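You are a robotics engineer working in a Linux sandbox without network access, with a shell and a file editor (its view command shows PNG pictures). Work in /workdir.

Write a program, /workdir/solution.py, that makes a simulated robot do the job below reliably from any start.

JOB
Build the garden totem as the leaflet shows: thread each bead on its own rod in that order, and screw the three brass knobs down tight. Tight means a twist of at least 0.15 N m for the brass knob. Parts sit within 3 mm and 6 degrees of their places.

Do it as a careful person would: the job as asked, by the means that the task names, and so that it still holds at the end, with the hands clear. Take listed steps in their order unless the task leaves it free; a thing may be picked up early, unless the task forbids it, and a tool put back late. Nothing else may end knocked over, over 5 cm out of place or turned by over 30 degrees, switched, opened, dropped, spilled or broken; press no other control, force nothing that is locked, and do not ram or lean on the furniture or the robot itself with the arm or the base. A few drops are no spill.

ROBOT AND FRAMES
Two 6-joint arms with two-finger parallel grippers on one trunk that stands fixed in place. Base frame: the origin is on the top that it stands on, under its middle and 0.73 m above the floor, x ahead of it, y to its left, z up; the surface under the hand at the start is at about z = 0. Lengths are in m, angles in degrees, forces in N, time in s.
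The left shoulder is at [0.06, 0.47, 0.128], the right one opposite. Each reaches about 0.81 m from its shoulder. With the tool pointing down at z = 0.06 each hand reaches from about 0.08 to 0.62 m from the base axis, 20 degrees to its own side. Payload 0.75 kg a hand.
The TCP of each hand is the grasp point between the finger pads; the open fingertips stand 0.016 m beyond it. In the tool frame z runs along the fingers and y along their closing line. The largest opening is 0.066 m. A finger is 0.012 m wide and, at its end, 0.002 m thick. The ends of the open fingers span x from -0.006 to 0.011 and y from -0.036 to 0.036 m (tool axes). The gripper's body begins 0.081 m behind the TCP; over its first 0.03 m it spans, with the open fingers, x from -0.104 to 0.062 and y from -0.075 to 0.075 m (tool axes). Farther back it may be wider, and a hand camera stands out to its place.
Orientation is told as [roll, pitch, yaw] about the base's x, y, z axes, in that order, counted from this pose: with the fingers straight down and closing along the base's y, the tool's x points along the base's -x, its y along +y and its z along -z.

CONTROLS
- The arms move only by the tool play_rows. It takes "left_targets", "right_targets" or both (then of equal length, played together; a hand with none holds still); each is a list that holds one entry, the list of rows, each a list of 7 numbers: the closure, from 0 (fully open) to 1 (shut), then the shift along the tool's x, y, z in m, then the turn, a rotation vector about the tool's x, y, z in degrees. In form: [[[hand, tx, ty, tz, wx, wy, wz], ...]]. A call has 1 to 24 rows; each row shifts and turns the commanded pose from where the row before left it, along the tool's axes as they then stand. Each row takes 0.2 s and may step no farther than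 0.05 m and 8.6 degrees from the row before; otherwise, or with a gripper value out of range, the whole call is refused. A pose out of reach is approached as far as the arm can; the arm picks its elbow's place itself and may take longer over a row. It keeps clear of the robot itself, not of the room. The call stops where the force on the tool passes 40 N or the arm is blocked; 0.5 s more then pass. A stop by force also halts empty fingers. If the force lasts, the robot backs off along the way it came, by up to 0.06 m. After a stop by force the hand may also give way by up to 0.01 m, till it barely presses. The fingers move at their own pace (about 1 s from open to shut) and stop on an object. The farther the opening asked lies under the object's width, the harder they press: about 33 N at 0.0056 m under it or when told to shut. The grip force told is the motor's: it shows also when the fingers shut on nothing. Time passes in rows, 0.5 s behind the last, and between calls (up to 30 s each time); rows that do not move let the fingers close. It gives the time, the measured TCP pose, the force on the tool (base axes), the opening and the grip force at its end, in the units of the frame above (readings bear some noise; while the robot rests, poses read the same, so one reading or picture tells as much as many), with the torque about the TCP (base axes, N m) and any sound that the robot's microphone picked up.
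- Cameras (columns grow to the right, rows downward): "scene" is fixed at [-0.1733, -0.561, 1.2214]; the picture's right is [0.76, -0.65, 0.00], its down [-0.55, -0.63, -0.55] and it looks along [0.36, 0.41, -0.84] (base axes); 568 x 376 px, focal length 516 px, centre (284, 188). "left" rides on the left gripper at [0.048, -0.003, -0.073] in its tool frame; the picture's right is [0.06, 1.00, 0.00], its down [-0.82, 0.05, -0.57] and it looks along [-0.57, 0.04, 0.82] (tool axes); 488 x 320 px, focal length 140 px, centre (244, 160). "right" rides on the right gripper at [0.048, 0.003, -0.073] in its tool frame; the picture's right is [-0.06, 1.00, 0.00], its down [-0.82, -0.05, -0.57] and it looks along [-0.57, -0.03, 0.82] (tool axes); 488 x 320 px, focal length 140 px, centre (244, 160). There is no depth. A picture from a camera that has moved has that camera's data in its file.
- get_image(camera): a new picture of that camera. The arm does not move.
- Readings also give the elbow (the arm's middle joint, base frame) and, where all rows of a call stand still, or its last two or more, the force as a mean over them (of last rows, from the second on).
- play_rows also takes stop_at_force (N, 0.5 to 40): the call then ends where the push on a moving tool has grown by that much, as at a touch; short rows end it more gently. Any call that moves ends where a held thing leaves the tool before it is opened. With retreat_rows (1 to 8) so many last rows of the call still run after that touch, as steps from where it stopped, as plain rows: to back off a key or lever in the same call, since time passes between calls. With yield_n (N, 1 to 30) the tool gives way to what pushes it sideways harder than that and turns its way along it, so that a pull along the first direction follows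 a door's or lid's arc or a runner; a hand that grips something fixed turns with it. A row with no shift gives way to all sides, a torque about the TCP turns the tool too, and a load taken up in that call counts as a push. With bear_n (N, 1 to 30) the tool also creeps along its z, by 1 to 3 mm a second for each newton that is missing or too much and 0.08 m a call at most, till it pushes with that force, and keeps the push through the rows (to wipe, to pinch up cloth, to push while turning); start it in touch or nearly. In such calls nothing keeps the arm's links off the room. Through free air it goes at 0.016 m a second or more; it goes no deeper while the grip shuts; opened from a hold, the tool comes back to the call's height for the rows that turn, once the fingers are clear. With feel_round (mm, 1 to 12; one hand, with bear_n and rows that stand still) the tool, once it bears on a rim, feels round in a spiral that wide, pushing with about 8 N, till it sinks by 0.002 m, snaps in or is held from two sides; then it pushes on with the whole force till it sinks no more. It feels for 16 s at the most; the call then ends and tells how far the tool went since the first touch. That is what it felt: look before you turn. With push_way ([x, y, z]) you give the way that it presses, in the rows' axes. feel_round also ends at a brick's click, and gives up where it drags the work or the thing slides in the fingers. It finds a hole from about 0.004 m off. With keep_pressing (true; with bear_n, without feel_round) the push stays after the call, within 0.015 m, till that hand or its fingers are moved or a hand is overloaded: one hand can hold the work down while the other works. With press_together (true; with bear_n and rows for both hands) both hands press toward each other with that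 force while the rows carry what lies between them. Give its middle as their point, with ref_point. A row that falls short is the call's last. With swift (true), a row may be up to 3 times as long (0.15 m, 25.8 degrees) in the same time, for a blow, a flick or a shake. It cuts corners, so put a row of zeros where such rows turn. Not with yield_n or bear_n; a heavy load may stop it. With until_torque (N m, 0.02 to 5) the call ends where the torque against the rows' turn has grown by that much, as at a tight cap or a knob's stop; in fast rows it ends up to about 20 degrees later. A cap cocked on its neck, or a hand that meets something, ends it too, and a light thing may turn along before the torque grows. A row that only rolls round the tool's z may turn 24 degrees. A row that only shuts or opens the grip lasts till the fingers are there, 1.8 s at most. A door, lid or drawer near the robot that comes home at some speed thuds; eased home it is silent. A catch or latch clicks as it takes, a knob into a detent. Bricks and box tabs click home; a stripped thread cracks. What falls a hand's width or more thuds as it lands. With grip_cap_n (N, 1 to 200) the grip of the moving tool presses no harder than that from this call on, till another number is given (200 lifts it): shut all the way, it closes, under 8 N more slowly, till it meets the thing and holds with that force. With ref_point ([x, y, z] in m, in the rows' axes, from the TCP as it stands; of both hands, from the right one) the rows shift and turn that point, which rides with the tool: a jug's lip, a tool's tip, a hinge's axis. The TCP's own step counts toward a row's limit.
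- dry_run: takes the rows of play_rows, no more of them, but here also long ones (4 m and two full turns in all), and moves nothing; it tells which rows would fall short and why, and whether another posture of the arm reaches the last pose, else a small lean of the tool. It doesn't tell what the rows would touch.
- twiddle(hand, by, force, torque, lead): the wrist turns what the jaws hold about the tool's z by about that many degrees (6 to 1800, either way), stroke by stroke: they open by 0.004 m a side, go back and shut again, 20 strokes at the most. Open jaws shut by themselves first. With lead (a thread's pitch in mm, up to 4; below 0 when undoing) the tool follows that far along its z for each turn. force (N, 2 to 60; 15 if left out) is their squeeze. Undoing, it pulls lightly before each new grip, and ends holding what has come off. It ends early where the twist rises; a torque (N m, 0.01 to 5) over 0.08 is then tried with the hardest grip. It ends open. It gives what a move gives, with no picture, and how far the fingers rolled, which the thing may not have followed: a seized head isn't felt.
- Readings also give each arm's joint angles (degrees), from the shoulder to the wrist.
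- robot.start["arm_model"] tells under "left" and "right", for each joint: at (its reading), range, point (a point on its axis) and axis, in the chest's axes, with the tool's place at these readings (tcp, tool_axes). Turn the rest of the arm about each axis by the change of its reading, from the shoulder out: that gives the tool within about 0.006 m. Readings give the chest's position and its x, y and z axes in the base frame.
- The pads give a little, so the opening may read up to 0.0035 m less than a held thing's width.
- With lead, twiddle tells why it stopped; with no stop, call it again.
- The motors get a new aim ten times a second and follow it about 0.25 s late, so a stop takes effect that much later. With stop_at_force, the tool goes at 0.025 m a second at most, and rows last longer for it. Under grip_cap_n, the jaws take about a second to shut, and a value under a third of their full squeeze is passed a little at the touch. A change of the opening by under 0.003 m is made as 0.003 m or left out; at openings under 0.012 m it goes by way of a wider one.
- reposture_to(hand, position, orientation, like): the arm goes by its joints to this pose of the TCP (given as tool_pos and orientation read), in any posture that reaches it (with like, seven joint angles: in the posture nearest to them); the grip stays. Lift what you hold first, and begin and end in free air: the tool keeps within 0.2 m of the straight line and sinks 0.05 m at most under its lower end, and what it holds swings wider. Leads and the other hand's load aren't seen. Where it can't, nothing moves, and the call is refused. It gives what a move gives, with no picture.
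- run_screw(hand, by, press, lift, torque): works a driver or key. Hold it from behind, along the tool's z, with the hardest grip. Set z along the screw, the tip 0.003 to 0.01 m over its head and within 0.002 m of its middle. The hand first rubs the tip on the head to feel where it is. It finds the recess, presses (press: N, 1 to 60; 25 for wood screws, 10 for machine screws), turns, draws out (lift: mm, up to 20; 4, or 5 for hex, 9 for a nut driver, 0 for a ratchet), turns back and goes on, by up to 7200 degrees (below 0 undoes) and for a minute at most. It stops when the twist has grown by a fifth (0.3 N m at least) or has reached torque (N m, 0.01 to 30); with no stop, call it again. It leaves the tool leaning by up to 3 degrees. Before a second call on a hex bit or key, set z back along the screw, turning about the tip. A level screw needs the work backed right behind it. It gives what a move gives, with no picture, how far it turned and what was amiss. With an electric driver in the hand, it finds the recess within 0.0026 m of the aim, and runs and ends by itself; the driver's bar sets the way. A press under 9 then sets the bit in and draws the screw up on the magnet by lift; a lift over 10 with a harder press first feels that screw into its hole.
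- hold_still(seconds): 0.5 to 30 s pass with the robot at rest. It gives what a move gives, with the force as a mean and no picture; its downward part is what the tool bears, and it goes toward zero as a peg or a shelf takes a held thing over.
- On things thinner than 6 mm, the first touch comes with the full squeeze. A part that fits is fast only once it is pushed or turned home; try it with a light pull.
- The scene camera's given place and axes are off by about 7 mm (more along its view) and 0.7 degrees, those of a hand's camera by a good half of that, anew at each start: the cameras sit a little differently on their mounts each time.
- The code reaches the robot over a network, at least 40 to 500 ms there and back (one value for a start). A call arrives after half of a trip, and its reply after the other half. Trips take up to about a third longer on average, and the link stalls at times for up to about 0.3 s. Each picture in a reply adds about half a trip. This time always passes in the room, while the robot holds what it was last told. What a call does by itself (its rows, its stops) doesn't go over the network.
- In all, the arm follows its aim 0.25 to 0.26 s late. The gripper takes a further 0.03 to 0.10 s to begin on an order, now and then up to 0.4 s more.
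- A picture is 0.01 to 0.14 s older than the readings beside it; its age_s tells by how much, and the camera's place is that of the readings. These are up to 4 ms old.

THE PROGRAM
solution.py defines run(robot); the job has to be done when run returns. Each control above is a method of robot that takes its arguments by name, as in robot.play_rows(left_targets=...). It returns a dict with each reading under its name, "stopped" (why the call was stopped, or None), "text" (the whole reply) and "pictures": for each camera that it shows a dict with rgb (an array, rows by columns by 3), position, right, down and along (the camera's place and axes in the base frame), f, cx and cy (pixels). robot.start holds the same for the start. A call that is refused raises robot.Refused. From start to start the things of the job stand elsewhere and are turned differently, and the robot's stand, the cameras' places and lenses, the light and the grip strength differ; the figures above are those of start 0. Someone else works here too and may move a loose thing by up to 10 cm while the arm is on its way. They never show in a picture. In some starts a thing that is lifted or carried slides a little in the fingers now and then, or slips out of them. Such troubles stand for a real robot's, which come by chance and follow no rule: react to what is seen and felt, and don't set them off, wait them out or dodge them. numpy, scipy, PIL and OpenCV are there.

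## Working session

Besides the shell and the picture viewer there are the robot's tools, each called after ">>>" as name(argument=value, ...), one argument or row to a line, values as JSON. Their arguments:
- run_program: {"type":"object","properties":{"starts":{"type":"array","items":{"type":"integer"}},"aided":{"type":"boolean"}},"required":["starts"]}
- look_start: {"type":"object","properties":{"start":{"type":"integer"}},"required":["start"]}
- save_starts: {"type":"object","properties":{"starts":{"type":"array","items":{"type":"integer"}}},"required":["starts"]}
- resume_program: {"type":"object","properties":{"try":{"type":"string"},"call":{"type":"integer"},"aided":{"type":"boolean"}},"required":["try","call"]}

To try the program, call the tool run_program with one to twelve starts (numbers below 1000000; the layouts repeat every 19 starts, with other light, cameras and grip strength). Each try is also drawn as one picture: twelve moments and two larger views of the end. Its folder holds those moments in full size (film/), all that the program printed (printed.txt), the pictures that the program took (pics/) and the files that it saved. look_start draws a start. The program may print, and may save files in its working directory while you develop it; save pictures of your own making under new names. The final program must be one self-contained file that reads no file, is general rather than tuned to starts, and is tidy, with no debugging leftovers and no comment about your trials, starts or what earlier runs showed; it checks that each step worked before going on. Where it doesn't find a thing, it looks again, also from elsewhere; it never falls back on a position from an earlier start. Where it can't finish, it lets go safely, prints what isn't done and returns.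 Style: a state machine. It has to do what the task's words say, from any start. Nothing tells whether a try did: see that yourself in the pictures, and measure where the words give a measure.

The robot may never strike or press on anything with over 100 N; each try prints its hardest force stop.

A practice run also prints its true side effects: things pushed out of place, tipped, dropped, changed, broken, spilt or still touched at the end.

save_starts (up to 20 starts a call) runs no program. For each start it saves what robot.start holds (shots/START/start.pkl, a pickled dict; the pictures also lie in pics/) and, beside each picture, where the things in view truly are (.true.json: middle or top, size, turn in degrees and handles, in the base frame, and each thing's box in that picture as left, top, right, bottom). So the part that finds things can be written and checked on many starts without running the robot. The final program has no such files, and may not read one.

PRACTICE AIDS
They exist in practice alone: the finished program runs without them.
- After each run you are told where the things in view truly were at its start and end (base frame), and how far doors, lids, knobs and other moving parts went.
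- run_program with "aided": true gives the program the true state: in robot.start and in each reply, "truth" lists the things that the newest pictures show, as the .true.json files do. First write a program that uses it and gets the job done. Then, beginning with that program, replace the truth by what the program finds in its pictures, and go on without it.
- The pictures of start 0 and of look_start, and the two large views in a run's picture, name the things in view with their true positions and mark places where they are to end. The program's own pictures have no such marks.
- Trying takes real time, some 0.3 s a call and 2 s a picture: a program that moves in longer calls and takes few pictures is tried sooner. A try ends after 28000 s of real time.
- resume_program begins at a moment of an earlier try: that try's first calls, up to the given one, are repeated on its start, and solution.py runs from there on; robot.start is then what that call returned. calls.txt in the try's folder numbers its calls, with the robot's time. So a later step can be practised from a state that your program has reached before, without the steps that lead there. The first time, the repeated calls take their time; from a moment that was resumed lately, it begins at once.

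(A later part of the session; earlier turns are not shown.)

```bash
cd /workdir && cat src/p4_arm.py && cat build.py && cat src/dev.py | head -120
```

```text
# ---------------------------------------------------------------------------------------------
# Moving an arm
# ---------------------------------------------------------------------------------------------

WIDEST = 0.066                                # the gripper's largest opening
GENTLE, HARDEST = 15, 200                     # grip forces in N
ROWS_PER_CALL = 24
ROLL = np.eye(6)[5]


class Interrupted(Exception):
    """A move ended early, or there was no clear way for it."""


def strides(side, path):
    """How far the hand shifts and turns in each step of a path of joint angles."""
    positions, axes = forward(side, path)
    back = np.swapaxes(axes[:-1], 1, 2)
    return (back @ np.diff(positions, axis=0)[..., None])[..., 0], rotation_vector(back @ axes[1:])


def step_count(side, start, goal, shift, angle):
    shifts, turns = strides(side, np.linspace(start, goal, 6))
    return np.maximum(np.linalg.norm(shifts, axis=1) / shift,
                      np.linalg.norm(turns, axis=1) / angle).sum()


def eased(steps):
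    """Shares of a way that begins and ends softly and would take so many steps at full speed."""
    return (1 - np.cos(np.linspace(0, np.pi, int(steps * np.pi / 2) + 3)[1:, None])) / 2


class Lag:
    """How far each soft joint trails its aim, by its load and its way; it is learnt on the go."""

    def __init__(self):
        self.terms = DEG * np.array([[0, 0.14, 0, 0], [-0.2, 0.5, -0.96, 0.6], [0, 0.3, -0.4, 0.15],
                                     [0, 0.15, 0, 0], [0, 0.22, -0.25, 0], [0, 0.18, 0, 0]])
        self.doubt = np.tile(np.eye(4) * 0.5, (6, 1, 1))

    @staticmethod
    def causes(joints, way):
        upper, forearm, hand = np.sin(np.cumsum(joints[[1, 2, 4]]) + [ELBOW_OFFSET, 0, 0])
        load = np.array([0, upper + 0.6 * forearm + 0.15 * hand, forearm + 0.3 * hand, 0, hand, 0])
        return np.stack([np.ones(6), way, load, way * abs(load)], 1)

    def predict(self, joints, way):
        return np.sum(self.terms * self.causes(joints, way), 1)

    def learn(self, joints, way, lag):
        misses = lag - self.predict(joints, way)
        for joint in np.flatnonzero((way != 0) & (abs(misses) < 0.9 * DEG)):
            causes = self.causes(joints, way)[joint]
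            link = self.doubt[joint] @ causes
            gain = link / (causes @ link + 1)
            self.terms[joint] += gain * misses[joint]
            self.doubt[joint] += 0.002 * np.eye(4) - np.outer(gain, link)


class Arm:
    """An arm with its gripper and camera. It takes and gives true poses, not those it reads."""

    def __init__(self, robot, side):
        self.robot, self.side, self.lag, self.closure = robot, side, Lag(), 0.0
        self.picture = self.note(robot.start)["pictures"][side]
        self.calibration = Calibration(side, self.picture, *forward(side, self.reading))
        self.aim, self.aim_known = self.reading, False
        self.load = None                      # the part that it holds, placed in the tool's axes

    def note(self, reply):
        angles = Rotation.from_euler("xyz", reply[f"{self.side}_orientation"], degrees=True)
        self.reading = inverse(self.side, np.array(reply[f"{self.side}_tool_pos"]),
                               angles.as_matrix() @ TOOL_DOWN)
        self.gap, self.twist = reply[f"{self.side}_finger_gap"], reply[f"{self.side}_torque"][2]
        return reply

    @property
    def joints(self):
        return self.reading + self.calibration.joints.value

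    @property
    def pose(self):
        return forward(self.side, self.joints)

    def point(self, offset):
        position, axes = self.pose
        return position + axes @ offset

    def last_view(self):
        return View(self.calibration, self.picture, self.gap, self.load)

    def look(self):
        self.picture = self.robot.get_image(camera=self.side)["pictures"][self.side]
        view = self.last_view()
        self.reading = view.reading
        return view

    def play(self, aims, **options):
        """Send joint aims as rows; returns why the robot stopped early, or None."""
        for first in range(0, len(aims), ROWS_PER_CALL):
            batch = aims[first:first + ROWS_PER_CALL]
            shifts, turns = strides(self.side, np.array([self.aim, *batch]))
            rows = np.c_[np.full(len(batch), self.closure), shifts, turns / DEG].round(8).tolist()
            reply = self.note(self.robot.play_rows(**{f"{self.side}_targets": [rows]}, **options))
            self.aim = batch[-1]
            if reply["stopped"] or "out of reach" in reply["text"]:
                self.aim, self.aim_known = self.reading, False
                return reply["stopped"] or "a pose was out of reach"
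        return None

    def follow(self, path, free=True):
        """Go along a path of joint angles, aiming ahead by the lag; free means without touch."""
        if free and not self.aim_known:
            self.renew_aim()
        path = np.array([self.joints, *path]) - self.calibration.joints.value
        ways = np.sign(np.diff(path, axis=0)) * (np.ptp(path, axis=0) > 0.08 * DEG)
        aims = [self.aim]
        for joints, way in zip(path, [ways[0], *ways]):
            aim = np.where(ways.any(0), joints + self.lag.predict(joints, way), self.aim)
            count = int(step_count(self.side, aims[-1], aim, 0.048, 8.3 * DEG)) + 1
            aims += list(np.linspace(aims[-1], aim, count + 1)[1:])
        stopped = self.play(aims[1:] + aims[-1:])
        short = np.linalg.norm(strides(self.side, [path[-1], self.reading])[0])
        if stopped or (free and short > 0.025):
            raise Interrupted(stopped or "the hand did not arrive")
        if free and self.aim_known:
            moved = (path[-1] - path[-8:][0]) * ways[-1] > 0.3 * DEG
            self.lag.learn(self.reading, ways[-1] * moved, self.aim - self.reading)

    def travel(self, corners):
        """Go through free air by way of these joint angles."""
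        corners = [self.joints, *corners]
        self.follow(np.concatenate([
            start + (goal - start) * eased(step_count(self.side, start, goal, 0.04, 7.5 * DEG))
            for start, goal in zip(corners, corners[1:])]))

    def renew_aim(self):
        """Rows count from the aim before them, which a stop leaves unknown: set it outright."""
        self.aim = self.reading + self.lag.predict(self.reading, np.zeros(6))
        position, axes = forward(self.side, self.aim)
        angles = Rotation.from_matrix(axes @ TOOL_DOWN).as_euler("xyz", degrees=True)
        mirror = np.where([1, 0, 0, 1, 0, 1], -SIDES[self.side], 1)
        try:
            reply = self.note(self.robot.reposture_to(
                hand=self.side, position=position.tolist(), orientation=angles.tolist(),
                like=np.insert(self.aim * mirror / DEG, 2, 0).tolist()))
        except self.robot.Refused:
            reply = {"stopped": True}
        self.aim_known = not reply["stopped"]
        self.aim = self.aim if self.aim_known else self.reading

    def move(self, offset, point, axes=None, step=0.012, free=True):
        """Bring a point of the hand to a point in the room, along a straight line."""
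        start, start_axes = self.point(offset), self.pose[1]
        turning = rotation_vector(start_axes.T @ (start_axes if axes is None else axes))
        shares = eased(max(np.linalg.norm(point - start) / step, np.linalg.norm(turning) / 0.08))
        poses = start_axes @ Rotation.from_rotvec(shares * turning).as_matrix()
        positions = start + shares * (point - start) - poses @ offset
        self.follow(inverse(self.side, positions, poses, LEAST_BEND), free)

    def shift(self, way, **options):
        self.move(np.zeros(3), self.pose[0] + way, **options)

    def centre(self, offset, point, tolerance):
        """Bring a point of the hand level with a point in the room, by small turns of the wrist."""
        for _ in range(4):
            miss = (point - self.point(offset))[:2]
            if np.linalg.norm(miss) < tolerance:
                return
            wrist = joint_twists(self.side, self.joints)[:, 3:5]
            moves = wrist[:3] + np.cross(wrist[3:].T, self.point(offset)).T
            turns = np.clip(np.linalg.solve(moves[:2], miss), -2 * DEG, 2 * DEG)
            self.follow([self.joints + np.r_[0, 0, 0, turns, 0]])

    def roll(self, angle, step=23 * DEG, **options):
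        """Turn about the fingers' axis alone; returns why it stopped early, or None."""
        angles = np.linspace(0, angle, int(abs(angle) / step) + 2)[1:, None]
        return self.play(self.aim + angles * ROLL, **options)

    def feel_down(self):
        """Press the held part down lightly, and move it round till its hole sinks on to a rod."""
        self.grip(HARDEST)
        self.play([self.aim] * 4, bear_n=5, feel_round=4, push_way=(-UP @ self.pose[1]).tolist())
        self.aim, self.aim_known = self.reading, False

    def grip(self, force):
        self.closure = 1.0
        self.play([self.aim] * 2, grip_cap_n=force)

    def open(self, gap):
        self.closure, self.load = max(0.0, 1 - gap / WIDEST), None
        self.play([self.aim])
import glob,sys
def source():
    return ''.join(open(f).read() for f in sorted(glob.glob('/workdir/src/p*.py')))
if __name__=='__main__':
    s=source()
    open('/workdir/totem.py','w').write(s)
    if len(sys.argv)>1:
        open('/workdir/solution.py','w').write(s+(open('/workdir/src/dev.py').read()+'\n'.join(sys.argv[2:])+'\n' if sys.argv[1]=='dev' else ''))
    print(len(s.split('\n')),'lines')


# ======================= development wrappers =======================
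import pickle, time, traceback, copy as _copy
cv2.setNumThreads(1)
np.set_printoptions(precision=1, suppress=True, linewidth=200)
LOG = []
_print = print
TRACE = open("trace.txt", "w")
def trace_line(*a): _print(*a, file=TRACE, flush=True)
def print(*a):
    trace_line(*a); _print("t%.0f p%d" % (CUR["time"], CUR["pics"]), *a)
CUR = {"state": None, "job": None, "pics": 0, "calls": 0, "time": 0, "truth": None}
_note = Arm.note
def note(self, reply):
    CUR["calls"] += 1; CUR["time"] = reply["time"]; CUR["gf"] = max(CUR.get("gf", 0), reply[self.side + "_gripper_force"])
    heard = [l for l in reply["text"].split("\n") if "heard" in l]
    if heard or reply.get("stopped"): (trace_line if "torque grew" in str(reply.get("stopped")) else print)("    !", CUR["time"], heard, str(reply.get("stopped"))[:110])
    return _note(self, reply)
Arm.note = note
def look(self):
    r = self.robot.get_image(camera=self.side)
    self.picture = r["pictures"][self.side]
    view = self.last_view(); self.reading = view.reading
    CUR["pics"] += 1; CUR["calls"] += 1; CUR["truth"] = r.get("truth")
    job = CUR["job"]
    LOG.append(dict(n=CUR["pics"], call=CUR["calls"], state=CUR["state"], side=self.side, gap=self.gap, truth=r.get("truth"), rod=job.rod,
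                    picture={k: v for k, v in self.picture.items() if k != "rgb"},
                    blob=pickle.dumps(pack(job))))
    return view
Arm.look = look
def pk(b):
    return None if b is None else (getattr(b, "kind", None), b.position, b.axes)
def pack(job):
    s = job.scene
    d = dict(load=pk(job.arm.load), part=pk(job.part), cal={k: (a.calibration.joints.value, a.calibration.mount.value, a.calibration.wood, a.calibration.camera_position, a.calibration.camera_axes) for k, a in job.arms.items()})
    if s: d.update(board=pk(s.board), leaflet=pk(s.leaflet), base=pk(s.base), stacks=s.base.stacks, loose=[pk(p) for p in s.loose])
    return d
def mm(v): return str((np.asarray(v) * 1000).round(1)).replace("  ", " ")
def wrap(cls, name, show):
    f = getattr(cls, name) if cls else globals()[name]
    def g(*a, **k):
        r = f(*a, **k)
        t = show(r, *a, **k)
        if t: trace_line("    ", name, t)
        return r
    setattr(cls, name, g) if cls else globals().__setitem__(name, g)
_agreement = agreement
def inroom(load, v):
    p = Part(load.kind, v.from_tool(load.position), v.tool_axes @ load.axis); p.held = True; return p
def agreement(*a, **k):
    CUR["agree"] = r = _agreement(*a, **k); return r
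wrap(None, "fit_load", lambda r, v: "%.2f %s tilt %.0f (was %s %.0f) gap %.1f" % (_agreement(inroom(r, v), [v]) if r else 0, r and mm(r.position), np.arctan2(r.axis[0], -r.axis[2]) / DEG if r else 0, mm(v.load.position), np.arctan2(v.load.axis[0], -v.load.axis[2]) / DEG, v.gap * 1000))
wrap(Scene, "follow_base", lambda r, s, v: "%s %.2f %s %s" % (r, CUR["agree"], mm(s.base.value[:3]), s.base.value[3:] / DEG))
_frod = Scene.follow_rod
def frod(s, rod, view):
    p = s.base.position; r = _frod(s, rod, view); trace_line("     follow_rod", r, "%.2f" % CUR["agree"], mm(s.base.position - p), "tip", mm(s.base.tip(rod))); return r
Scene.follow_rod = frod
wrap(Scene, "topmost", lambda r, s, rod, v, *a: "%.2f %s" % (CUR["agree"], r and mm(r.position - s.base.threaded(rod)[-1].position)))
wrap(Scene, "gap_below", lambda r, s, k, rod, v: "%.1f" % (r * 1000))
wrap(Scene, "follow_part", lambda r, s, p, v: "%s %.2f %s at %s" % (r, CUR["agree"], mm(p.value[:3]), mm(p.position)))
wrap(Scene, "recognise", lambda r, s, p, v: "%s %.2f %s tilt %.0f" % (r, _agreement(p, v), mm(p.position), p.tilt / DEG))
wrap(Scene, "in_doubt", lambda r, s, p, v: r and "%s %s %.2f" % (p.kind, mm(p.position), CUR["agree"]))
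wrap(Scene, "review", lambda r, s, v, **k: r and "found; last %s %s" % (s.loose[-1].kind, mm(s.loose[-1].position)))
wrap(Arm, "feel_down", lambda r, a: mm(a.point(a.load.mouth) - CUR["job"].base.tip(CUR["job"].rod)))
wrap(Arm, "centre", lambda r, a, o, p, t: mm(a.point(o) - p))
wrap(Arm, "move", lambda r, a, o, p, *x, **k: CUR["state"] in ("thread", "release", "regrip", "put_down", "grasp", "shift_base", "catch_thread", "probe") and mm(a.point(o) - p))
wrap(Job, "best_plan", lambda r, j, t: "none" if not r else "%s cost %.1f lean %.0f slant %.0f rod %s at %s gap %.0f" % (r.side, r.cost, angle_between(r.axes[:, 2], -UP) / DEG, angle_between(r.load.axis, -UP) / DEG, r.on_rod, mm(r.point), r.gap * 1000))
wrap(Arm, "roll", lambda r, a, x, *o, **k: CUR["state"] in ("screw", "tighten") and "%.0f -> %.0f twist %.2f gap %.1f" % (x / DEG, a.reading[5] / DEG, a.twist, a.gap * 1000))
STOP = RESUME = None
SNAP = {}
import zlib, base64, types
def snapshot(job, name):
    d = dict(job.__dict__); d.pop("robot"); d.pop("survey", None); arms = {}
    for k, a in job.arms.items():
        arms[k] = b = copy(a); b.robot = None; b.picture = dict(a.picture, rgb=np.zeros(a.picture["rgb"].shape, np.uint8))
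    d["arms"], d["arm"] = arms, arms[job.arm.side]
    d["blind"] = [types.SimpleNamespace(position=v.position) for v in job.blind]
    return name, zlib.compress(pickle.dumps((d, name, dict(pics=CUR["pics"], calls=CUR["calls"]))), 1)
def run(robot):
    import sys
    if getattr(sys.modules.get(__name__), "Job", None) is not Job:
        sys.modules[__name__] = types.ModuleType("snapshots"); sys.modules[__name__].__dict__.update(globals())
    job = CUR["job"] = Job.__new__(Job) if RESUME else Job(robot)
    def state_wrap(name):
        f = getattr(Job, name)
        def g(self):
            CUR["state"] = name
            if name == "choose" and STOP and STOP(self): return None
            if self.scene: SNAP[CUR["calls"] - 2] = snapshot(self, name)
            if name != "choose": trace_line("%s t%.0f c%d p%d cpu%.0f" % (name, CUR["time"], CUR["calls"] - 2, CUR["pics"], time.process_time()), "" if self.rod is None else "rod %d %s #%d" % (self.rod, self.base.stacks[self.rod][-1] if self.rod in self.unproved else self.wanted(self.rod), self.attempts[self.rod]))
            return f(self)
        g.__name__ = name
        setattr(Job, name, g)
    for name in STATES: state_wrap(name)
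    try:
        if RESUME:
            d, name, cur = pickle.loads(zlib.decompress(base64.b64decode(RESUME)))
            d["robot"] = robot
            for a in d["arms"].values(): a.robot = robot
            job.tries, job.blind = 0, []; job.__dict__.update(d); CUR.update(cur); job.arm.note(robot.start); CUR["calls"] -= 1
            job.survey = getattr(job, name)
        job.run()
        print("END t%.0f c%d p%d cpu%.0f" % (CUR["time"], CUR["calls"], CUR["pics"], time.process_time()), job.tight, [len(s) for s in job.base.stacks], "grip", CUR["gf"])
    except Exception:
        print(traceback.format_exc())
    finally:
        pickle.dump(LOG, open("log.pkl", "wb")); pickle.dump(SNAP, open("snap.pkl", "wb"))
STATES = "survey choose search examine approach grasp inspect put_down aim thread release verify catch_thread probe screw regrip tighten recover finish shift_base".split()
STATES = [s for s in STATES if hasattr(Job, s)]
```

```bash
cd /workdir && ls runs | tail -15; for r in 036_start40 037_start64 046_start61 047_start62; do echo; echo == $r; grep -h -A8 "^tighten" runs/$r/trace.txt | grep -E "^tighten|twist" | awk '/^tighten/{printf "\n%s %s:",$2,$7;next}{printf " %s",$6}'; done; echo; ls runs/047_start62; cat runs/047_start62/printed.txt
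```

```text
035_start39
036_start40
036_start41
037_start46
037_start64
038_start46
039_start46
040_start46
041_start46
042_start46
043_start46
044_start46
045_start46
046_start61
047_start62

== 036_start40

t1278 0: 0.16 0.18 0.19 0.16 0.17 0.17 0.17
t1292 0: 0.14 0.16 0.21 0.29 0.27 0.23 0.11
t1543 2: 0.14 0.11 0.18 0.16 0.19 0.19 0.25
t1793 1: 0.03 0.01 0.00 0.05 0.06 0.03 0.04
t1857 1: 0.13 0.12 0.13 0.17 0.11 0.18 0.20
t1870 1: 0.13 0.14 0.17 0.18 0.23 0.19 0.17
== 037_start64

t1173 0: 0.13 0.12 0.15 0.15 0.16 0.15 0.15
t1198 0: 0.15 0.20 0.20 0.13 0.10 0.18 0.18
t1212 0: 0.15 0.17 0.28 0.29 0.29 0.28 0.24
t1489 2: 0.21 0.15 0.11 0.15 0.19 0.12 0.06
t1502 2: 0.16 0.13 0.18 0.23 0.22 0.21 0.21
t1859 1: 0.14 0.16 0.20 0.18 0.20 0.18 0.17
t1877 1: 0.21 0.22 0.18 0.22 0.16 0.16 0.16
== 046_start61

t1538 0: 0.16 0.17 0.13 0.19 0.15 0.15 0.19
t1556 0: 0.20 0.22 0.23 0.21 0.20 0.13 0.22
t1761 2: 0.13 0.14 0.19 0.18 0.15 0.26 0.23
t2124 1: 0.14 0.08 0.11 0.15 0.13 0.16 0.20
t2140 1: 0.18 0.15 0.14 0.19 0.13 0.14 0.18
t2157 1: 0.19 0.16 0.15 0.23 0.15 0.21 0.25
== 047_start62

t1310 0: 0.19 0.15 0.21 0.21 0.19 0.16 0.11
t1328 0: 0.20 0.20 0.26 0.24 0.13 0.20 0.22
t1561 2: 0.11 0.15 0.13 0.20 0.20 0.15 0.15
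t1620 2: 0.17 0.18 0.24 0.24 0.28 0.29 0.24
t1867 1: 0.17 0.12 0.12 0.19 0.16 0.14 0.21
t1878 1: 0.18 0.23 0.23 0.17 0.14 0.15 0.22
calls.txt
film
film.png
log.pkl
pics
printed.txt
snap.pkl
solution.py
trace.txt
t1570 p155 regrip: the knob does not show on its rod
t1893 p178 END t1893 c923 p178 cpu70 {0, 1, 2} [6, 7, 6] grip 24.9
```

```bash
cd /workdir && grep -n -E "^(screw|tighten|regrip|catch)|twist|torque grew" runs/047_start62/trace.txt | tail -130 | cut -c1-150
```

```text
498:catch_thread t1136 c518 p126 cpu56 rod 0 brass knob #1
500:regrip t1145 c521 p126 cpu56 rod 0 brass knob #1
506:screw t1159 c528 p127 cpu56 rod 0 brass knob #1
507:     roll 299 -> 150 twist 0.05 gap 23.8
508:regrip t1166 c530 p127 cpu56 rod 0 brass knob #1
511:screw t1171 c533 p128 cpu56 rod 0 brass knob #1
512:     roll 300 -> 149 twist 0.04 gap 24.4
513:regrip t1178 c535 p128 cpu56 rod 0 brass knob #1
518:screw t1192 c544 p129 cpu57 rod 0 brass knob #1
519:     roll 300 -> 150 twist 0.05 gap 24.1
520:regrip t1202 c546 p129 cpu57 rod 0 brass knob #1
525:screw t1215 c553 p130 cpu57 rod 0 brass knob #1
526:     roll 300 -> 150 twist 0.04 gap 23.8
527:regrip t1222 c555 p130 cpu57 rod 0 brass knob #1
532:screw t1235 c563 p131 cpu57 rod 0 brass knob #1
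533:     roll 300 -> 150 twist 0.06 gap 24.1
534:regrip t1244 c565 p131 cpu57 rod 0 brass knob #1
539:screw t1259 c574 p132 cpu57 rod 0 brass knob #1
540:     roll 299 -> 149 twist -0.02 gap 24.1
541:regrip t1266 c576 p132 cpu57 rod 0 brass knob #1
547:screw t1284 c586 p133 cpu57 rod 0 brass knob #1
548:    ! 1286.2 [] stopped in row 8 (left hand): the torque grew by the amount asked; the commanded pose is now the measured one
549:     roll 300 -> -62 twist -0.17 gap 24.1
550:regrip t1287 c588 p133 cpu57 rod 0 brass knob #1
559:tighten t1310 c602 p134 cpu57 rod 0 brass knob #1
560:     roll 3 -> -148 twist 0.19 gap 24.1
561:     roll 3 -> -145 twist 0.15 gap 24.1
562:     roll 3 -> -142 twist 0.21 gap 24.1
563:     roll 3 -> -139 twist 0.21 gap 24.1
564:     roll 3 -> -136 twist 0.19 gap 24.1
565:     roll 3 -> -133 twist 0.16 gap 24.1
566:     roll 3 -> -130 twist 0.11 gap 24.4
567:regrip t1318 c610 p134 cpu57 rod 0 brass knob #1
572:tighten t1328 c617 p135 cpu57 rod 0 brass knob #1
573:     roll 3 -> -94 twist 0.20 gap 24.1
574:     roll 3 -> -91 twist 0.20 gap 24.1
575:     roll 3 -> -88 twist 0.26 gap 24.4
576:     roll 3 -> -85 twist 0.24 gap 24.4
577:     roll 3 -> -81 twist 0.13 gap 24.1
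578:     roll 3 -> -79 twist 0.20 gap 23.8
579:     roll 3 -> -75 twist 0.22 gap 23.8
617:catch_thread t1422 c669 p145 cpu64 rod 2 brass knob #2
622:regrip t1434 c674 p146 cpu64 rod 2 brass knob #2
627:screw t1444 c680 p147 cpu64 rod 2 brass knob #2
628:     roll 300 -> 149 twist 0.05 gap 24.1
629:regrip t1451 c682 p147 cpu64 rod 2 brass knob #2
632:screw t1459 c687 p148 cpu64 rod 2 brass knob #2
633:     roll 300 -> 150 twist 0.04 gap 24.1
634:regrip t1466 c689 p148 cpu64 rod 2 brass knob #2
639:screw t1475 c694 p149 cpu64 rod 2 brass knob #2
640:     roll 300 -> 149 twist 0.04 gap 23.8
641:regrip t1482 c696 p149 cpu64 rod 2 brass knob #2
646:screw t1494 c703 p150 cpu64 rod 2 brass knob #2
647:     roll 300 -> 149 twist 0.03 gap 24.1
648:regrip t1501 c705 p150 cpu64 rod 2 brass knob #2
653:screw t1513 c711 p151 cpu64 rod 2 brass knob #2
654:     roll 300 -> 149 twist 0.00 gap 24.1
655:regrip t1519 c713 p151 cpu64 rod 2 brass knob #2
658:screw t1530 c720 p152 cpu64 rod 2 brass knob #2
659:     roll 300 -> 149 twist 0.05 gap 24.4
660:regrip t1536 c722 p152 cpu64 rod 2 brass knob #2
667:screw t1550 c729 p153 cpu65 rod 2 brass knob #2
668:    ! 1553.3 [] stopped in row 8 (left hand): the torque grew by the amount asked; the commanded pose is now the measured one
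669:     roll 300 -> -63 twist -0.11 gap 24.1
670:regrip t1554 c731 p153 cpu65 rod 2 brass knob #2
673:tighten t1561 c737 p154 cpu65 rod 2 brass knob #2
674:     roll 3 -> -148 twist 0.11 gap 24.4
675:     roll 3 -> -145 twist 0.15 gap 24.4
676:     roll 3 -> -142 twist 0.13 gap 24.4
677:     roll 3 -> -139 twist 0.20 gap 24.4
678:     roll 3 -> -136 twist 0.20 gap 24.4
679:     roll 3 -> -133 twist 0.15 gap 24.4
680:     roll 3 -> -130 twist 0.15 gap 24.4
681:regrip t1569 c745 p154 cpu65 rod 2 brass knob #2
683:regrip: the knob does not show on its rod
690:regrip t1585 c755 p157 cpu65 rod 2 brass knob #3
694:screw t1597 c763 p158 cpu65 rod 2 brass knob #3
695:    ! 1598.2 [] stopped in row 2 (left hand): the torque grew by the amount asked; the commanded pose is now the measured one
696:     roll 300 -> -146 twist -0.20 gap 24.1
697:regrip t1599 c765 p158 cpu65 rod 2 brass knob #3
706:tighten t1620 c777 p159 cpu65 rod 2 brass knob #3
707:     roll 3 -> -38 twist 0.17 gap 24.1
708:     roll 3 -> -36 twist 0.18 gap 24.1
709:     roll 3 -> -32 twist 0.24 gap 24.1
710:     roll 3 -> -30 twist 0.24 gap 24.1
711:     roll 3 -> -27 twist 0.28 gap 24.1
712:     roll 3 -> -24 twist 0.29 gap 24.1
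713:     roll 3 -> -21 twist 0.24 gap 24.4
751:catch_thread t1728 c831 p169 cpu69 rod 1 brass knob #2
753:regrip t1738 c834 p169 cpu69 rod 1 brass knob #2
757:screw t1748 c840 p170 cpu69 rod 1 brass knob #2
758:     roll 300 -> 149 twist 0.06 gap 23.8
759:regrip t1754 c842 p170 cpu69 rod 1 brass knob #2
762:screw t1764 c848 p171 cpu69 rod 1 brass knob #2
763:     roll 300 -> 149 twist 0.04 gap 24.4
764:regrip t1770 c850 p171 cpu69 rod 1 brass knob #2
771:screw t1786 c858 p172 cpu69 rod 1 brass knob #2
772:     roll 300 -> 149 twist 0.04 gap 24.1
773:regrip t1792 c860 p172 cpu69 rod 1 brass knob #2
776:screw t1800 c865 p173 cpu69 rod 1 brass knob #2
777:     roll 300 -> 149 twist 0.03 gap 24.1
778:regrip t1807 c867 p173 cpu70 rod 1 brass knob #2
783:screw t1819 c874 p174 cpu70 rod 1 brass knob #2
784:     roll 300 -> 149 twist 0.02 gap 23.8
785:regrip t1826 c876 p174 cpu70 rod 1 brass knob #2
790:screw t1839 c883 p175 cpu70 rod 1 brass knob #2
791:     roll 300 -> 149 twist 0.02 gap 24.4
792:regrip t1846 c885 p175 cpu70 rod 1 brass knob #2
795:screw t1854 c890 p176 cpu70 rod 1 brass knob #2
796:    ! 1856.8 [] stopped in row 8 (left hand): the torque grew by the amount asked; the commanded pose is now the measured one
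797:     roll 299 -> -62 twist -0.16 gap 24.1
798:regrip t1858 c892 p176 cpu70 rod 1 brass knob #2
801:tighten t1867 c900 p177 cpu70 rod 1 brass knob #2
802:     roll 3 -> -148 twist 0.17 gap 24.1
803:     roll 3 -> -145 twist 0.12 gap 24.1
804:     roll 3 -> -142 twist 0.12 gap 24.1
805:     roll 3 -> -139 twist 0.19 gap 24.1
806:     roll 3 -> -136 twist 0.16 gap 24.1
807:     roll 3 -> -133 twist 0.14 gap 24.1
808:     roll 3 -> -130 twist 0.21 gap 24.1
809:regrip t1875 c908 p177 cpu70 rod 1 brass knob #2
812:tighten t1878 c911 p178 cpu70 rod 1 brass knob #2
813:     roll 3 -> -93 twist 0.18 gap 24.1
814:     roll 3 -> -90 twist 0.23 gap 24.1
815:     roll 3 -> -87 twist 0.23 gap 24.1
816:     roll 3 -> -84 twist 0.17 gap 24.1
817:     roll 3 -> -80 twist 0.14 gap 24.1
818:     roll 3 -> -78 twist 0.15 gap 24.1
819:     roll 3 -> -75 twist 0.22 gap 24.1
```

```bash
cd /workdir && grep -l twiddle runs/*/calls.txt runs/*/printed.txt 2>/dev/null | head; for f in runs/016*/printed.txt runs/017*/printed.txt; do echo == $f; cut -c1-220 $f | head -70; done
```

```text
runs/011_start3/calls.txt
runs/018_start3/calls.txt
== runs/016_start3/printed.txt
start 130.5 [ 0.3126 -0.0629  0.1648] q6 -123.0 gap 0.022 13.4 F [-0.4, 0.5, -0.1] T [-0.01, 0.05, -0.15] stopped in row 3 (right hand): the torque grew by the amount asked; the commanded pose is now the measured one ['s
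grip 131.4 [ 0.3126 -0.0629  0.1648] q6 -123.0 gap 0.022 31.7 F [-1.6, -2.9, 0.1] T [0.09, -0.12, -0.2] None []
turn 132.3 [ 0.3126 -0.0629  0.1648] q6 -123.0 gap 0.022 32.1 F [0.0, -0.7, 0.6] T [0.0, -0.01, 0.15] None []
[(0.312, 0.017, 0.101, -89.0)]
turn 133.2 [ 0.3126 -0.0629  0.1648] q6 -121.0 gap 0.022 32.4 F [-1.6, -3.0, -1.9] T [0.12, -0.07, 0.25] None []
[(0.312, 0.017, 0.101, -89.0)]
turn 134.1 [ 0.3126 -0.0629  0.1648] q6 -119.0 gap 0.022 32.0 F [1.3, 0.4, 4.6] T [-0.15, 0.11, 0.21] None []
[(0.312, 0.017, 0.101, -89.0)]
turn 135.0 [ 0.3126 -0.063   0.1648] q6 -117.0 gap 0.022 32.8 F [-3.3, -3.4, -0.8] T [0.15, -0.14, 0.23] None []
[(0.312, 0.017, 0.101, -89.0)]
turn 135.9 [ 0.3127 -0.063   0.1646] q6 -115.0 gap 0.022 32.3 F [0.7, 1.8, 6.1] T [-0.15, 0.14, 0.19] None []
[(0.312, 0.017, 0.101, -89.0)]
turn 137.1 [ 0.3128 -0.063   0.1645] q6 -113.0 gap 0.0216 31.9 F [0.1, -0.2, 0.4] T [-0.07, 0.04, 0.22] None []
[(0.312, 0.017, 0.101, -89.0)]
turn 138.0 [ 0.3129 -0.063   0.1644] q6 -111.0 gap 0.0216 31.5 F [1.3, -0.1, 1.1] T [-0.12, 0.03, 0.2] None []
[(0.312, 0.017, 0.101, -89.0)]
turn 138.9 [ 0.313  -0.0631  0.1643] q6 -109.0 gap 0.0216 31.4 F [2.0, 0.7, 0.9] T [-0.15, 0.04, 0.2] None []
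[(0.312, 0.017, 0.101, -89.0)]
turn 139.8 [ 0.3132 -0.0634  0.1643] q6 -107.0 gap 0.0216 31.3 F [-1.0, -2.4, 1.1] T [0.06, 0.01, 0.26] None []
[(0.312, 0.017, 0.101, -89.0)]
turn 140.8 [ 0.3132 -0.0634  0.1643] q6 -105.0 gap 0.0212 30.8 F [-0.2, -1.1, -0.6] T [-0.07, 0.02, 0.21] None []
[(0.312, 0.017, 0.101, -89.0)]
turn 141.7 [ 0.3135 -0.0636  0.1642] q6 -100.0 gap 0.0212 30.8 F [0.0, -0.6, -0.1] T [-0.11, -0.01, 0.26] None []
[(0.312, 0.017, 0.101, -89.0)]
turn 142.6 [ 0.3131 -0.0636  0.1641] q6 -95.0 gap 0.0212 30.4 F [-2.1, -2.3, 0.1] T [0.11, -0.12, 0.25] None []
[(0.312, 0.017, 0.101, -89.0)]
turn 143.6 [ 0.3134 -0.0638  0.1639] q6 -90.0 gap 0.0212 30.2 F [-1.5, -2.9, -0.6] T [0.04, -0.05, 0.28] None []
[(0.312, 0.017, 0.101, -89.0)]
turn 144.5 [ 0.3134 -0.0642  0.1632] q6 -85.0 gap 0.0212 30.4 F [1.3, 1.7, 4.2] T [-0.17, 0.12, 0.28] None []
[(0.312, 0.017, 0.101, -89.0)]
turn 145.4 [ 0.313  -0.0641  0.1633] q6 -80.0 gap 0.0212 30.4 F [-1.4, -4.6, -0.4] T [0.1, -0.05, 0.33] None []
[(0.312, 0.018, 0.101, -90.0)]
turn 146.3 [ 0.3133 -0.0644  0.1632] q6 -75.0 gap 0.0212 30.8 F [-0.6, -2.7, 0.8] T [0.06, 0.0, 0.24] None []
[(0.312, 0.018, 0.101, -90.0)]
== runs/017_start3/printed.txt
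start 130.5 [ 0.3126 -0.0629  0.1648] q6 -123.0 gap 0.022 13.4 F [-0.4, 0.5, -0.1] T [-0.01, 0.05, -0.15] stopped in row 3 (right hand): the torque grew by the amount asked; the commanded pose is now the measured one ['s
   tline err [ 1.  -1.3 -2.7] [ 0.17 -0.05 -0.44  0.03  0.26  0.16]
grip 138.3 [ 0.3121 -0.0636  0.174 ] q6 -124.0 gap 0.0241 32.8 F [0.3, 1.3, -2.6] T [0.27, -0.12, -0.07] None []
     [('to', 0.312, 0.017, 0.101, -90.0)] 16
turn 140.4 [ 0.3121 -0.0637  0.174 ] q6 -122.0 gap 0.0241 33.2 F [2.3, 4.7, 0.3] T [0.07, 0.13, 0.23] None []
     [('to', 0.312, 0.017, 0.101, -90.0)] 16
turn 142.4 [ 0.3121 -0.0637  0.174 ] q6 -120.0 gap 0.0241 32.9 F [2.8, 4.5, -0.3] T [0.04, 0.14, 0.23] None []
     [('to', 0.312, 0.017, 0.101, -90.0)] 16
turn 144.5 [ 0.312  -0.0637  0.174 ] q6 -118.0 gap 0.0241 32.6 F [2.9, 3.7, 0.8] T [0.15, 0.0, 0.18] None []
     [('to', 0.312, 0.017, 0.101, -90.0)] 16
turn 146.5 [ 0.312  -0.0637  0.174 ] q6 -115.0 gap 0.0241 32.5 F [0.8, 2.7, -0.9] T [-0.01, -0.06, 0.29] None []
     [('to', 0.312, 0.017, 0.101, -90.0)] 16
turn 148.6 [ 0.3122 -0.0638  0.1741] q6 -110.0 gap 0.0241 33.7 F [1.3, 3.1, -0.1] T [0.01, -0.04, 0.21] None []
     [('to', 0.312, 0.017, 0.101, -90.0)] 16
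turn 150.7 [ 0.3125 -0.064   0.1742] q6 -105.0 gap 0.0238 33.4 F [3.6, 3.8, 0.3] T [-0.06, 0.0, 0.25] None []
     [('to', 0.312, 0.017, 0.101, -90.0)] 16
turn 152.7 [ 0.3124 -0.064   0.1743] q6 -95.0 gap 0.0238 33.1 F [-1.2, -1.1, -2.3] T [0.24, -0.12, 0.23] None []
     [('to', 0.312, 0.017, 0.101, -90.0)] 16
turn 154.7 [ 0.3125 -0.0641  0.1743] q6 -85.0 gap 0.0238 32.9 F [-1.4, -1.2, -0.6] T [0.13, -0.14, 0.25] None []
     [('to', 0.312, 0.017, 0.101, -90.0)] 16
turn 156.7 [ 0.314  -0.0676  0.1743] q6 -64.0 gap 0.023 33.0 F [0.1, -3.4, 0.4] T [-0.05, -0.07, 0.15] None []
     [('to', 0.312, 0.018, 0.101, -90.0)] 16
turn 158.8 [ 0.3147 -0.068   0.1744] q6 -44.0 gap 0.0209 33.0 F [-0.2, -2.9, 0.1] T [-0.1, -0.02, 0.15] None []
     [('to', 0.314, 0.022, 0.101, -90.0)] 16
turn 160.8 [ 0.3154 -0.0688  0.1743] q6 -48.0 gap 0.0202 33.4 F [1.4, -3.0, 0.5] T [-0.11, 0.03, 0.01] None []
     [('to', 0.313, 0.022, 0.101, -90.0)] 16
turn 162.9 [ 0.317 -0.071  0.175] q6 -53.0 gap 0.0108 32.7 F [0.1, -4.8, 0.2] T [-0.08, -0.01, -0.02] None []
     [('to', 0.312, 0.025, 0.101, -91.0)] 16
turn 164.8 [ 0.319  -0.0713  0.1759] q6 -58.0 gap 0.0 23.2 F [-0.9, -0.5, 0.4] T [0.06, -0.11, -0.01] stopped in row 3 (right hand): the held thing left the tool; the commanded pose is now the measured one ['stopped in r
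     [('to', 0.312, 0.026, 0.101, -92.0)] 16
turn 166.8 [ 0.3187 -0.0719  0.1763] q6 -68.0 gap 0.0 24.0 F [-3.5, -4.7, -2.4] T [0.06, -0.06, -0.02] None []
     [('to', 0.312, 0.026, 0.101, -92.0)] 16
turn 168.8 [ 0.3213 -0.0717  0.1764] q6 -88.0 gap 0.0 23.5 F [1.3, 0.2, -0.3] T [0.1, -0.03, -0.05] None []
     [('to', 0.312, 0.026, 0.101, -92.0)] 16
turn 170.8 [ 0.3221 -0.0725  0.1766] q6 -108.0 gap 0.0 23.5 F [1.2, -1.0, -0.1] T [0.08, -0.04, -0.02] None []
     [('to', 0.312, 0.026, 0.101, -92.0)] 16
turn 172.9 [ 0.3215 -0.0718  0.1765] q6 -128.0 gap 0.0 23.5 F [0.9, -0.4, 0.4] T [0.02, -0.05, -0.03] None []
     [('to', 0.312, 0.026, 0.101, -92.0)] 16
```

```bash
cd /workdir && cut -c1-420 runs/018_start3/printed.txt | head -40; grep -n twiddle runs/011_start3/calls.txt runs/018_start3/calls.txt | cut -c1-250; grep -n -i -B1 -A2 "twiddle\|rolled" runs/011_start3/printed.txt | cut -c1-420 | head -40; grep -n "KNOB" src/p2_vision.py src/p1_geometry.py | head
```

```text
start 130.5 [ 0.3126 -0.0629  0.1648] q6 -123.0 gap 0.022 13.4 F [-0.4, 0.5, -0.1] T [-0.01, 0.05, -0.15] stopped in row 3 (right hand): the torque grew by the amount asked; the commanded pose is now the measured one ['stopped in row 3 (right hand): the torque grew by the amount asked; the commanded pose is now the me']
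   tline err [ 1.1 -0.2 -3.3] [ 0.1  -0.16 -0.36  0.06  0.44  0.08]
(-123.8, -0.2, 0.0241) (-125.0, -0.21, 0.0241) (-125.8, -0.17, 0.0241) (-126.9, -0.21, 0.0241) (-129.7, -0.16, 0.0241) (-133.1, -0.15, 0.0238) (-136.1, -0.17, 0.0238) (-139.4, -0.08, 0.0238) (-142.2, -0.08, 0.0238) (-140.3, 0.08, 0.0238) (-137.5, 0.1, 0.0238) (-134.6, 0.11, 0.0238) (-131.6, 0.13, 0.0238) (-128.6, 0.16, 0.0238) (-125.8, 0.2, 0.0241) (-122.8, 0.22, 0.0241) (-119.7, 0.23, 0.0241) (-116.9, 0.24, 0.0241) 
(-107.1, -0.1, 0.0238) (-107.6, -0.19, 0.0238) (-108.7, -0.21, 0.0238) (-109.9, -0.21, 0.0238) (-112.6, -0.19, 0.0238) (-115.9, -0.19, 0.0238) (-118.6, -0.14, 0.0238) (-122.1, -0.14, 0.0238) (-124.9, -0.14, 0.0238) (-128.0, -0.1, 0.0238) (-131.6, -0.06, 0.0238) (-134.2, -0.04, 0.0238) (-144.5, -0.06, 0.0238) (-154.4, -0.06, 0.0238) (-164.6, -0.02, 0.0238) 
tw 250.5 [ 0.3121 -0.0765  0.1687] q6 3.0 gap 0.0 25.9 F [1.3, -0.5, 3.4] T [-0.04, 0.02, -0.03] the grip shut on nothing ['fingers rolled: 126.0', 'strokes: 2', 'stopped: the grip shut on nothing']
runs/011_start3/calls.txt:123:123 120.5 s twiddle
runs/011_start3/calls.txt:125:125 123.1 s twiddle
runs/011_start3/calls.txt:127:127 125.6 s twiddle
runs/011_start3/calls.txt:129:129 128.2 s twiddle
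runs/018_start3/calls.txt:200:200 250.5 s twiddle
38-[ 0.3125 -0.0603  0.1849]
39:right cmd [ 0.309  -0.0591  0.2015] err mm [ 0.4 -0.8  1.8] deg [  -0.3    2.3 -171.6] F [-1.2, -0.4, -0.3] gap 0.0 25.5 t 120.5 the grip shut on nothing ['fingers rolled: 151.0', 'strokes: 3', 'stopped: the grip shut on nothing']
40-     truth [('totem', 0.311, 0.014, 0.101, -90.0, 0), ('brass', 0.517, 0.011, 0.012, 160.0, 125)]
41-[ 0.3102 -0.0626  0.2049] [0.09, -0.03, 0.02]
42:right cmd [ 0.309  -0.0591  0.2015] err mm [ 0.5 -0.9  1.9] deg [  -0.3    2.3 -171.7] F [0.4, -0.6, -1.2] gap 0.0 26.3 t 123.1 the jaws are shut, and hold nothing ['fingers rolled: 0.0', 'strokes: 0', 'stopped: the jaws are shut, and hold nothing']
43-     truth [('totem', 0.311, 0.014, 0.101, -90.0, 0), ('brass', 0.517, 0.011, 0.012, 160.0, 125)]
44-[ 0.3103 -0.0627  0.205 ] [0.04, -0.02, 0.0]
45:right cmd [ 0.309  -0.0591  0.2015] err mm [ 0.6 -0.9  1.9] deg [  -0.3    2.3 -171.7] F [-1.0, -0.3, -1.4] gap 0.0 25.6 t 125.6 the jaws are shut, and hold nothing ['fingers rolled: 0.0', 'strokes: 0', 'stopped: the jaws are shut, and hold nothing']
46-     truth [('totem', 0.311, 0.014, 0.101, -90.0, 0), ('brass', 0.517, 0.011, 0.012, 160.0, 125)]
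47-[ 0.3104 -0.0627  0.205 ] [0.05, -0.02, -0.01]
48:right cmd [ 0.309  -0.0591  0.2015] err mm [ 0.6 -1.   1.9] deg [  -0.3    2.3 -171.7] F [-0.1, -1.3, -0.5] gap 0.0 25.8 t 128.2 the jaws are shut, and hold nothing ['fingers rolled: 0.0', 'strokes: 0', 'stopped: the jaws are shut, and hold nothing']
49-     truth [('totem', 0.311, 0.014, 0.101, -90.0, 0), ('brass', 0.517, 0.011, 0.012, 160.0, 125)]
50-[ 0.3104 -0.0628  0.205 ] [0.05, -0.01, -0.04]
src/p2_vision.py:310:        rods = [Rod(self, rod) for rod in RODS if KNOB not in self.stacks[rod]]
src/p1_geometry.py:30:KNOB = "brass knob"
```

```bash
cd /workdir && tail -45 runs/018_start3/solution.py | cut -c1-200; grep -n -A22 "^class Shape" src/p1_geometry.py src/p2_vision.py | head -60; grep -n -i "knob" src/p1_geometry.py src/p2_vision.py | head
```

```text
def tline(a,p,R=None,step=0.02,**k):
    p0,Rs=true_pose(a);p=np.array(p,float);R=Rs if R is None else R
    w=Ro.from_matrix(Rs.T@R).as_rotvec()
    n=int(max(1,np.ceil(np.linalg.norm(p-p0)/step),np.ceil(np.linalg.norm(w)/0.08)))
    qs=[qfor(a,p0+(p-p0)*i/n,Rs@Ro.from_rotvec(w*i/n).as_matrix()) for i in range(1,n+1)]
    r=glide(a,qs,**k)
    print('   tline err',((true_pose(a)[0]-p)*1000).round(1),np.degrees(qs[-1]-qmeas(a)).round(2))
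    return qs[-1]
def tjump(a,p,R):
    q=qfor(a,p,R);s=np.sign(q-qmeas(a));c=q+a.bias+BAND*s
    P,Q=fk(a.h,c)
    like=np.degrees(c)*([-1,1,1,-1,1,-1] if a.h=='left' else 1)
    r=a.r.reposture_to(hand=a.h,position=[float(x) for x in P],orientation=[float(x) for x in rpy(Q)],like=[float(x) for x in np.insert(like,2,0)])
    a.p,a.R=P,Q;a.note(r);a.s=s
    return q
def grip(a,g,**k):
    a.g=g;return a.play([[g,0,0,0,0,0,0]],**k)
def arms(robot):
    L=Arm(robot,'left');A=Arm(robot,'right')
    L.bias=np.radians([0,-0.5,-0.2,0,-0.2,0]);A.bias=np.radians([0,-1.1,-0.25,0,-0.25,0])
    return L,A
def run(robot):
    global VERB
    VERB=False
    A=Arm(robot,'right')
    def st(tag,r):
        q=np.degrees(qmeas(A))
        print(tag,r['time'],true_pose(A)[0],'q6',q[5].round(0),'gap',r['right_finger_gap'],r['right_gripper_force'],'F',r['right_wrist_force'],'T',r['right_torque'],r['stopped'],[l[:100] for l in r['t
        return q[5]
    def roll(g,deg,dz=0,**k):
        n=int(np.ceil(abs(deg)/23));return A.play([[g,0,0,dz/n,0,0,deg/n]]*n,**k)
    try:
        q6=st('start',robot.start)
        A.bias=np.radians([0,-1.3,-0.3,0,-0.1,0])
        A.play([[0.5,0,0,0,0,0,0]])
        p,R=true_pose(A);tjump(A,[0.3115,-0.0625,0.19],R);q=tline(A,[0.3115,-0.0625,0.177],R,step=0.005)
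        A.play([[1,0,0,0,0,0,0]],grip_cap_n=60)
        def tq(d):
            r=A.play([[1,0,0,0,0,0,d]]+[[1,0,0,0,0,0,0]]*8);print((np.degrees(qmeas(A))[5].round(1).item(),r['right_torque'][2],r['right_finger_gap']),end=' ')
        for d in [-1]*4+[-3]*5+[3]*12: tq(d)
        A.play([[0.5,0,0,0,0,0,0]]);A.play([[1,0,0,0,0,0,0]]);print()
        for d in [-1]*4+[-3]*8+[-10]*3: tq(d)
        print()
        r=robot.twiddle(hand='right',by=200,lead=1,torque=0.3);A.note(r);st('tw',r)
    finally: save()
src/p1_geometry.py:47:class Shape:
src/p1_geometry.py-48-    """A convex solid of revolution about z, given by (radius, height) corners in millimetres.
src/p1_geometry.py-49-
src/p1_geometry.py-50-    The last corner is the rim of its flat face; hole is the rim of the hole in that face.
src/p1_geometry.py-51-    """
src/p1_geometry.py-52-
src/p1_geometry.py-53-    def __init__(self, corners, hole, symmetric=True):
src/p1_geometry.py-54-        corners = np.array(corners) / 1000
src/p1_geometry.py-55-        self.symmetric, self.face, self.hole = symmetric, corners[-1], np.array(hole) / 1000
src/p1_geometry.py-56-        self.corners = np.r_[corners, corners * [1, -1]] if symmetric else corners
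src/p1_geometry.py-57-        self.points = np.concatenate([circle(*corner) for corner in self.corners])
src/p1_geometry.py-58-        self.radius, self.half = self.corners.max(0)
src/p1_geometry.py-59-
src/p1_geometry.py-60-    def extent(self, cosine):
src/p1_geometry.py-61-        """How far the solid reaches in a direction that has this cosine to its axis."""
src/p1_geometry.py-62-        return (self.corners @ [np.sqrt(np.maximum(0.0, 1 - cosine ** 2)), cosine]).max(0)
src/p1_geometry.py-63-
src/p1_geometry.py-64-
src/p1_geometry.py-65-SHAPES = {
src/p1_geometry.py-66-    "disc": Shape([(26, 3.8), (12.1, 8.5)], (3.45, 6.5)),
src/p1_geometry.py-67-    "round": Shape([(17.3, 5), (9.2, 14)], (3.45, 12)),
src/p1_geometry.py-68-    "tapered": Shape([(21.5, 3.1), (9.1, 11.4)], (3.45, 9.4)),
src/p1_geometry.py-69-    "barrel": Shape([(15, 5), (13.6, 13)], (3.45, 11)),
src/p1_geometry.py:1:"""Build the garden totem: thread sixteen beads on three rods and screw three knobs down tight.
src/p1_geometry.py:30:KNOB = "brass knob"
src/p1_geometry.py:39:TRAVEL, PITCH = 0.0065, 0.001                 # how far a knob screws down in all, and in a turn
src/p1_geometry.py:70:    "knob": Shape([(2, 11), (5.5, 10.1), (9, 7.9), (11.4, 5.2), (12.5, 2.5), (12.4, -11)],
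src/p2_vision.py:177:    """A bead or a knob."""
src/p2_vision.py:310:        rods = [Rod(self, rod) for rod in RODS if KNOB not in self.stacks[rod]]
```

```bash
cd /workdir && ls runs | head -30; grep -n "130.5 s" runs/01*_start3/calls.txt; sed -n 125,160p runs/018_start3/calls.txt | tr '\n' ';'; echo; cat resume.py; head -c 2500 runs/018_start3/solution.py
```

```text
002_start3
003_start3
004_start3
005_start3
006_start3
007_start3
008_start19
008_start20
008_start21
008_start22
009_start19
009_start23
009_start24
009_start25
009_start26
009_start27
009_start28
009_start29
009_start30
009_start31
009_start32
009_start33
010_start34
010_start35
010_start36
010_start37
011_start3
012_start19
012_start27
012_start36
runs/016_start3/calls.txt:157:157 130.5 s play_rows
runs/017_start3/calls.txt:157:157 130.5 s play_rows
runs/018_start3/calls.txt:157:157 130.5 s play_rows
125 59.9 s play_rows;126 61.4 s play_rows;127 64.7 s play_rows;128 65.8 s play_rows;129 69.3 s play_rows;130 70.8 s play_rows;131 74.3 s play_rows;132 75.5 s play_rows;133 79.0 s play_rows;134 80.5 s play_rows;135 84.1 s play_rows;136 84.3 s get_image;137 85.5 s play_rows;138 89.0 s play_rows;139 90.4 s play_rows;140 93.7 s play_rows;141 94.9 s play_rows;142 98.2 s play_rows;143 99.7 s play_rows;144 103.0 s play_rows;145 104.1 s play_rows;146 107.5 s play_rows;147 108.8 s play_rows;148 112.1 s play_rows;149 112.3 s get_image;150 113.5 s play_rows;151 117.1 s play_rows;152 118.6 s play_rows;153 122.4 s play_rows;154 123.6 s play_rows;155 126.9 s play_rows;156 128.6 s play_rows;157 130.5 s play_rows;158 131.6 s play_rows;159 132.6 s reposture_to;160 134.0 s play_rows;
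import sys,pickle,base64,subprocess
run,call=sys.argv[1],int(sys.argv[2])
name,blob=pickle.load(open(f'/workdir/runs/{run}/snap.pkl','rb'))[call]
print('resume in',name)
subprocess.run(['python','build.py','dev','RESUME=%r'%base64.b64encode(blob).decode(),*sys.argv[3:]])
import numpy as np, pickle
from scipy.spatial.transform import Rotation as Ro
np.set_printoptions(precision=4,suppress=True,linewidth=200)
R0=np.diag([-1,1,-1.])
def rot(rpy): return Ro.from_euler('xyz',rpy,degrees=True).as_matrix()@R0
def rpy(R): return Ro.from_matrix(R@R0).as_euler('xyz',degrees=True)
def Rz(a):
    c,s=np.cos(a),np.sin(a);return np.array([[c,-s,0],[s,c,0],[0,0,1.]])
def Ry(a):
    c,s=np.cos(a),np.sin(a);return np.array([[c,0,s],[0,1,0],[-s,0,c]])
SH={'left':np.array([0.06,0.47,0.128]),'right':np.array([0.06,-0.47,0.128])}
L1,A1,L2,L3=0.3059,np.radians(11.22),0.3,0.1998
def qread(h,r):
    q=np.radians(np.array(r[h+'_joint angles']))[[0,1,3,4,5,6]]
    return q*([-1,1,1,-1,1,-1] if h=='left' else 1)
def fk(h,q):
    B=Rz(q[0]);e=SH[h]+B@Ry(q[1]+A1)@[0,0,L1]
    F=B@Ry(q[1]+q[2]);w=e+F@[0,0,L2]
    R=F@Rz(q[3])@Ry(q[4])@Rz(q[5])
    return w+R[:,2]*L3,R
def ik(h,p,R,near=None):
    w=np.array(p)-R[:,2]*L3-SH[h];d=np.linalg.norm(w)
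    if d>L1+L2+0.004: return None
    q1=np.arctan2(w[1],w[0]);r=np.hypot(w[0],w[1])
    b=np.arccos(min(1,(d*d-L1*L1-L2*L2)/(2*L1*L2)))
    u=np.arctan2(r,w[2])-np.arctan2(L2*np.sin(b),L1+L2*np.cos(b))
    M=(Rz(q1)@Ry(u+b)).T@R
    q=np.array([q1,u-A1,b+A1,np.arctan2(M[1,2],M[0,2]),np.arccos(np.clip(M[2,2],-1,1)),np.arctan2(M[2,1],-M[2,0])])
    return q
def tool(az,tilt,roll=0):
    """fingers lean by tilt towards azimuth az; roll about the fingers"""
    return Rz(np.radians(az))@Ry(np.radians(180-tilt))@Rz(np.radians(roll))
LOG=[];VERB=True
class Arm:
    def __init__(s,robot,h):
        s.r=robot;s.h=h;s.last=robot.start;s.g=0
        s.p,s.R=s.pose()
    def pose(s):
        return np.array(s.last[s.h+'_tool_pos']),rot(s.last[s.h+'_orientation'])
    def play(s,rows,**k):
        r=s.r.play_rows(**{s.h+'_targets':[[list(map(float,x)) for x in rows]]},**k)
        s.note(r);return r
    def note(s,r):
        s.last=r;r['cmd']=(s.h,s.p,s.R);LOG.append(r)
        p,R=s.pose()
        extra=[l for l in r['text'].split('\n') if not l.startswith(('left_','right_','chest','time')) and 'joints allow' not in l]
        if VERB: print(s.h,'cmd',s.p,'err mm',((p-s.p)*1000).round(1),'deg',Ro.from_matrix(R@s.R.T).as_rotvec(degrees=True).round(1),'F',r[s.h+'_wrist_force'],'gap',r[s.h+'_finger_gap'],r[s.h+'_gripper_force'],'t',r['time'],r['stopped'],extra)
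    def rows(s,poses):
        out=[]
        for p,R in poses:
            out.append([s.g,*(s.R.T@(p-s.p)),*Ro.from_matrix(s.R.T@R).as_rotvec(degrees=True)]);s.p,
```

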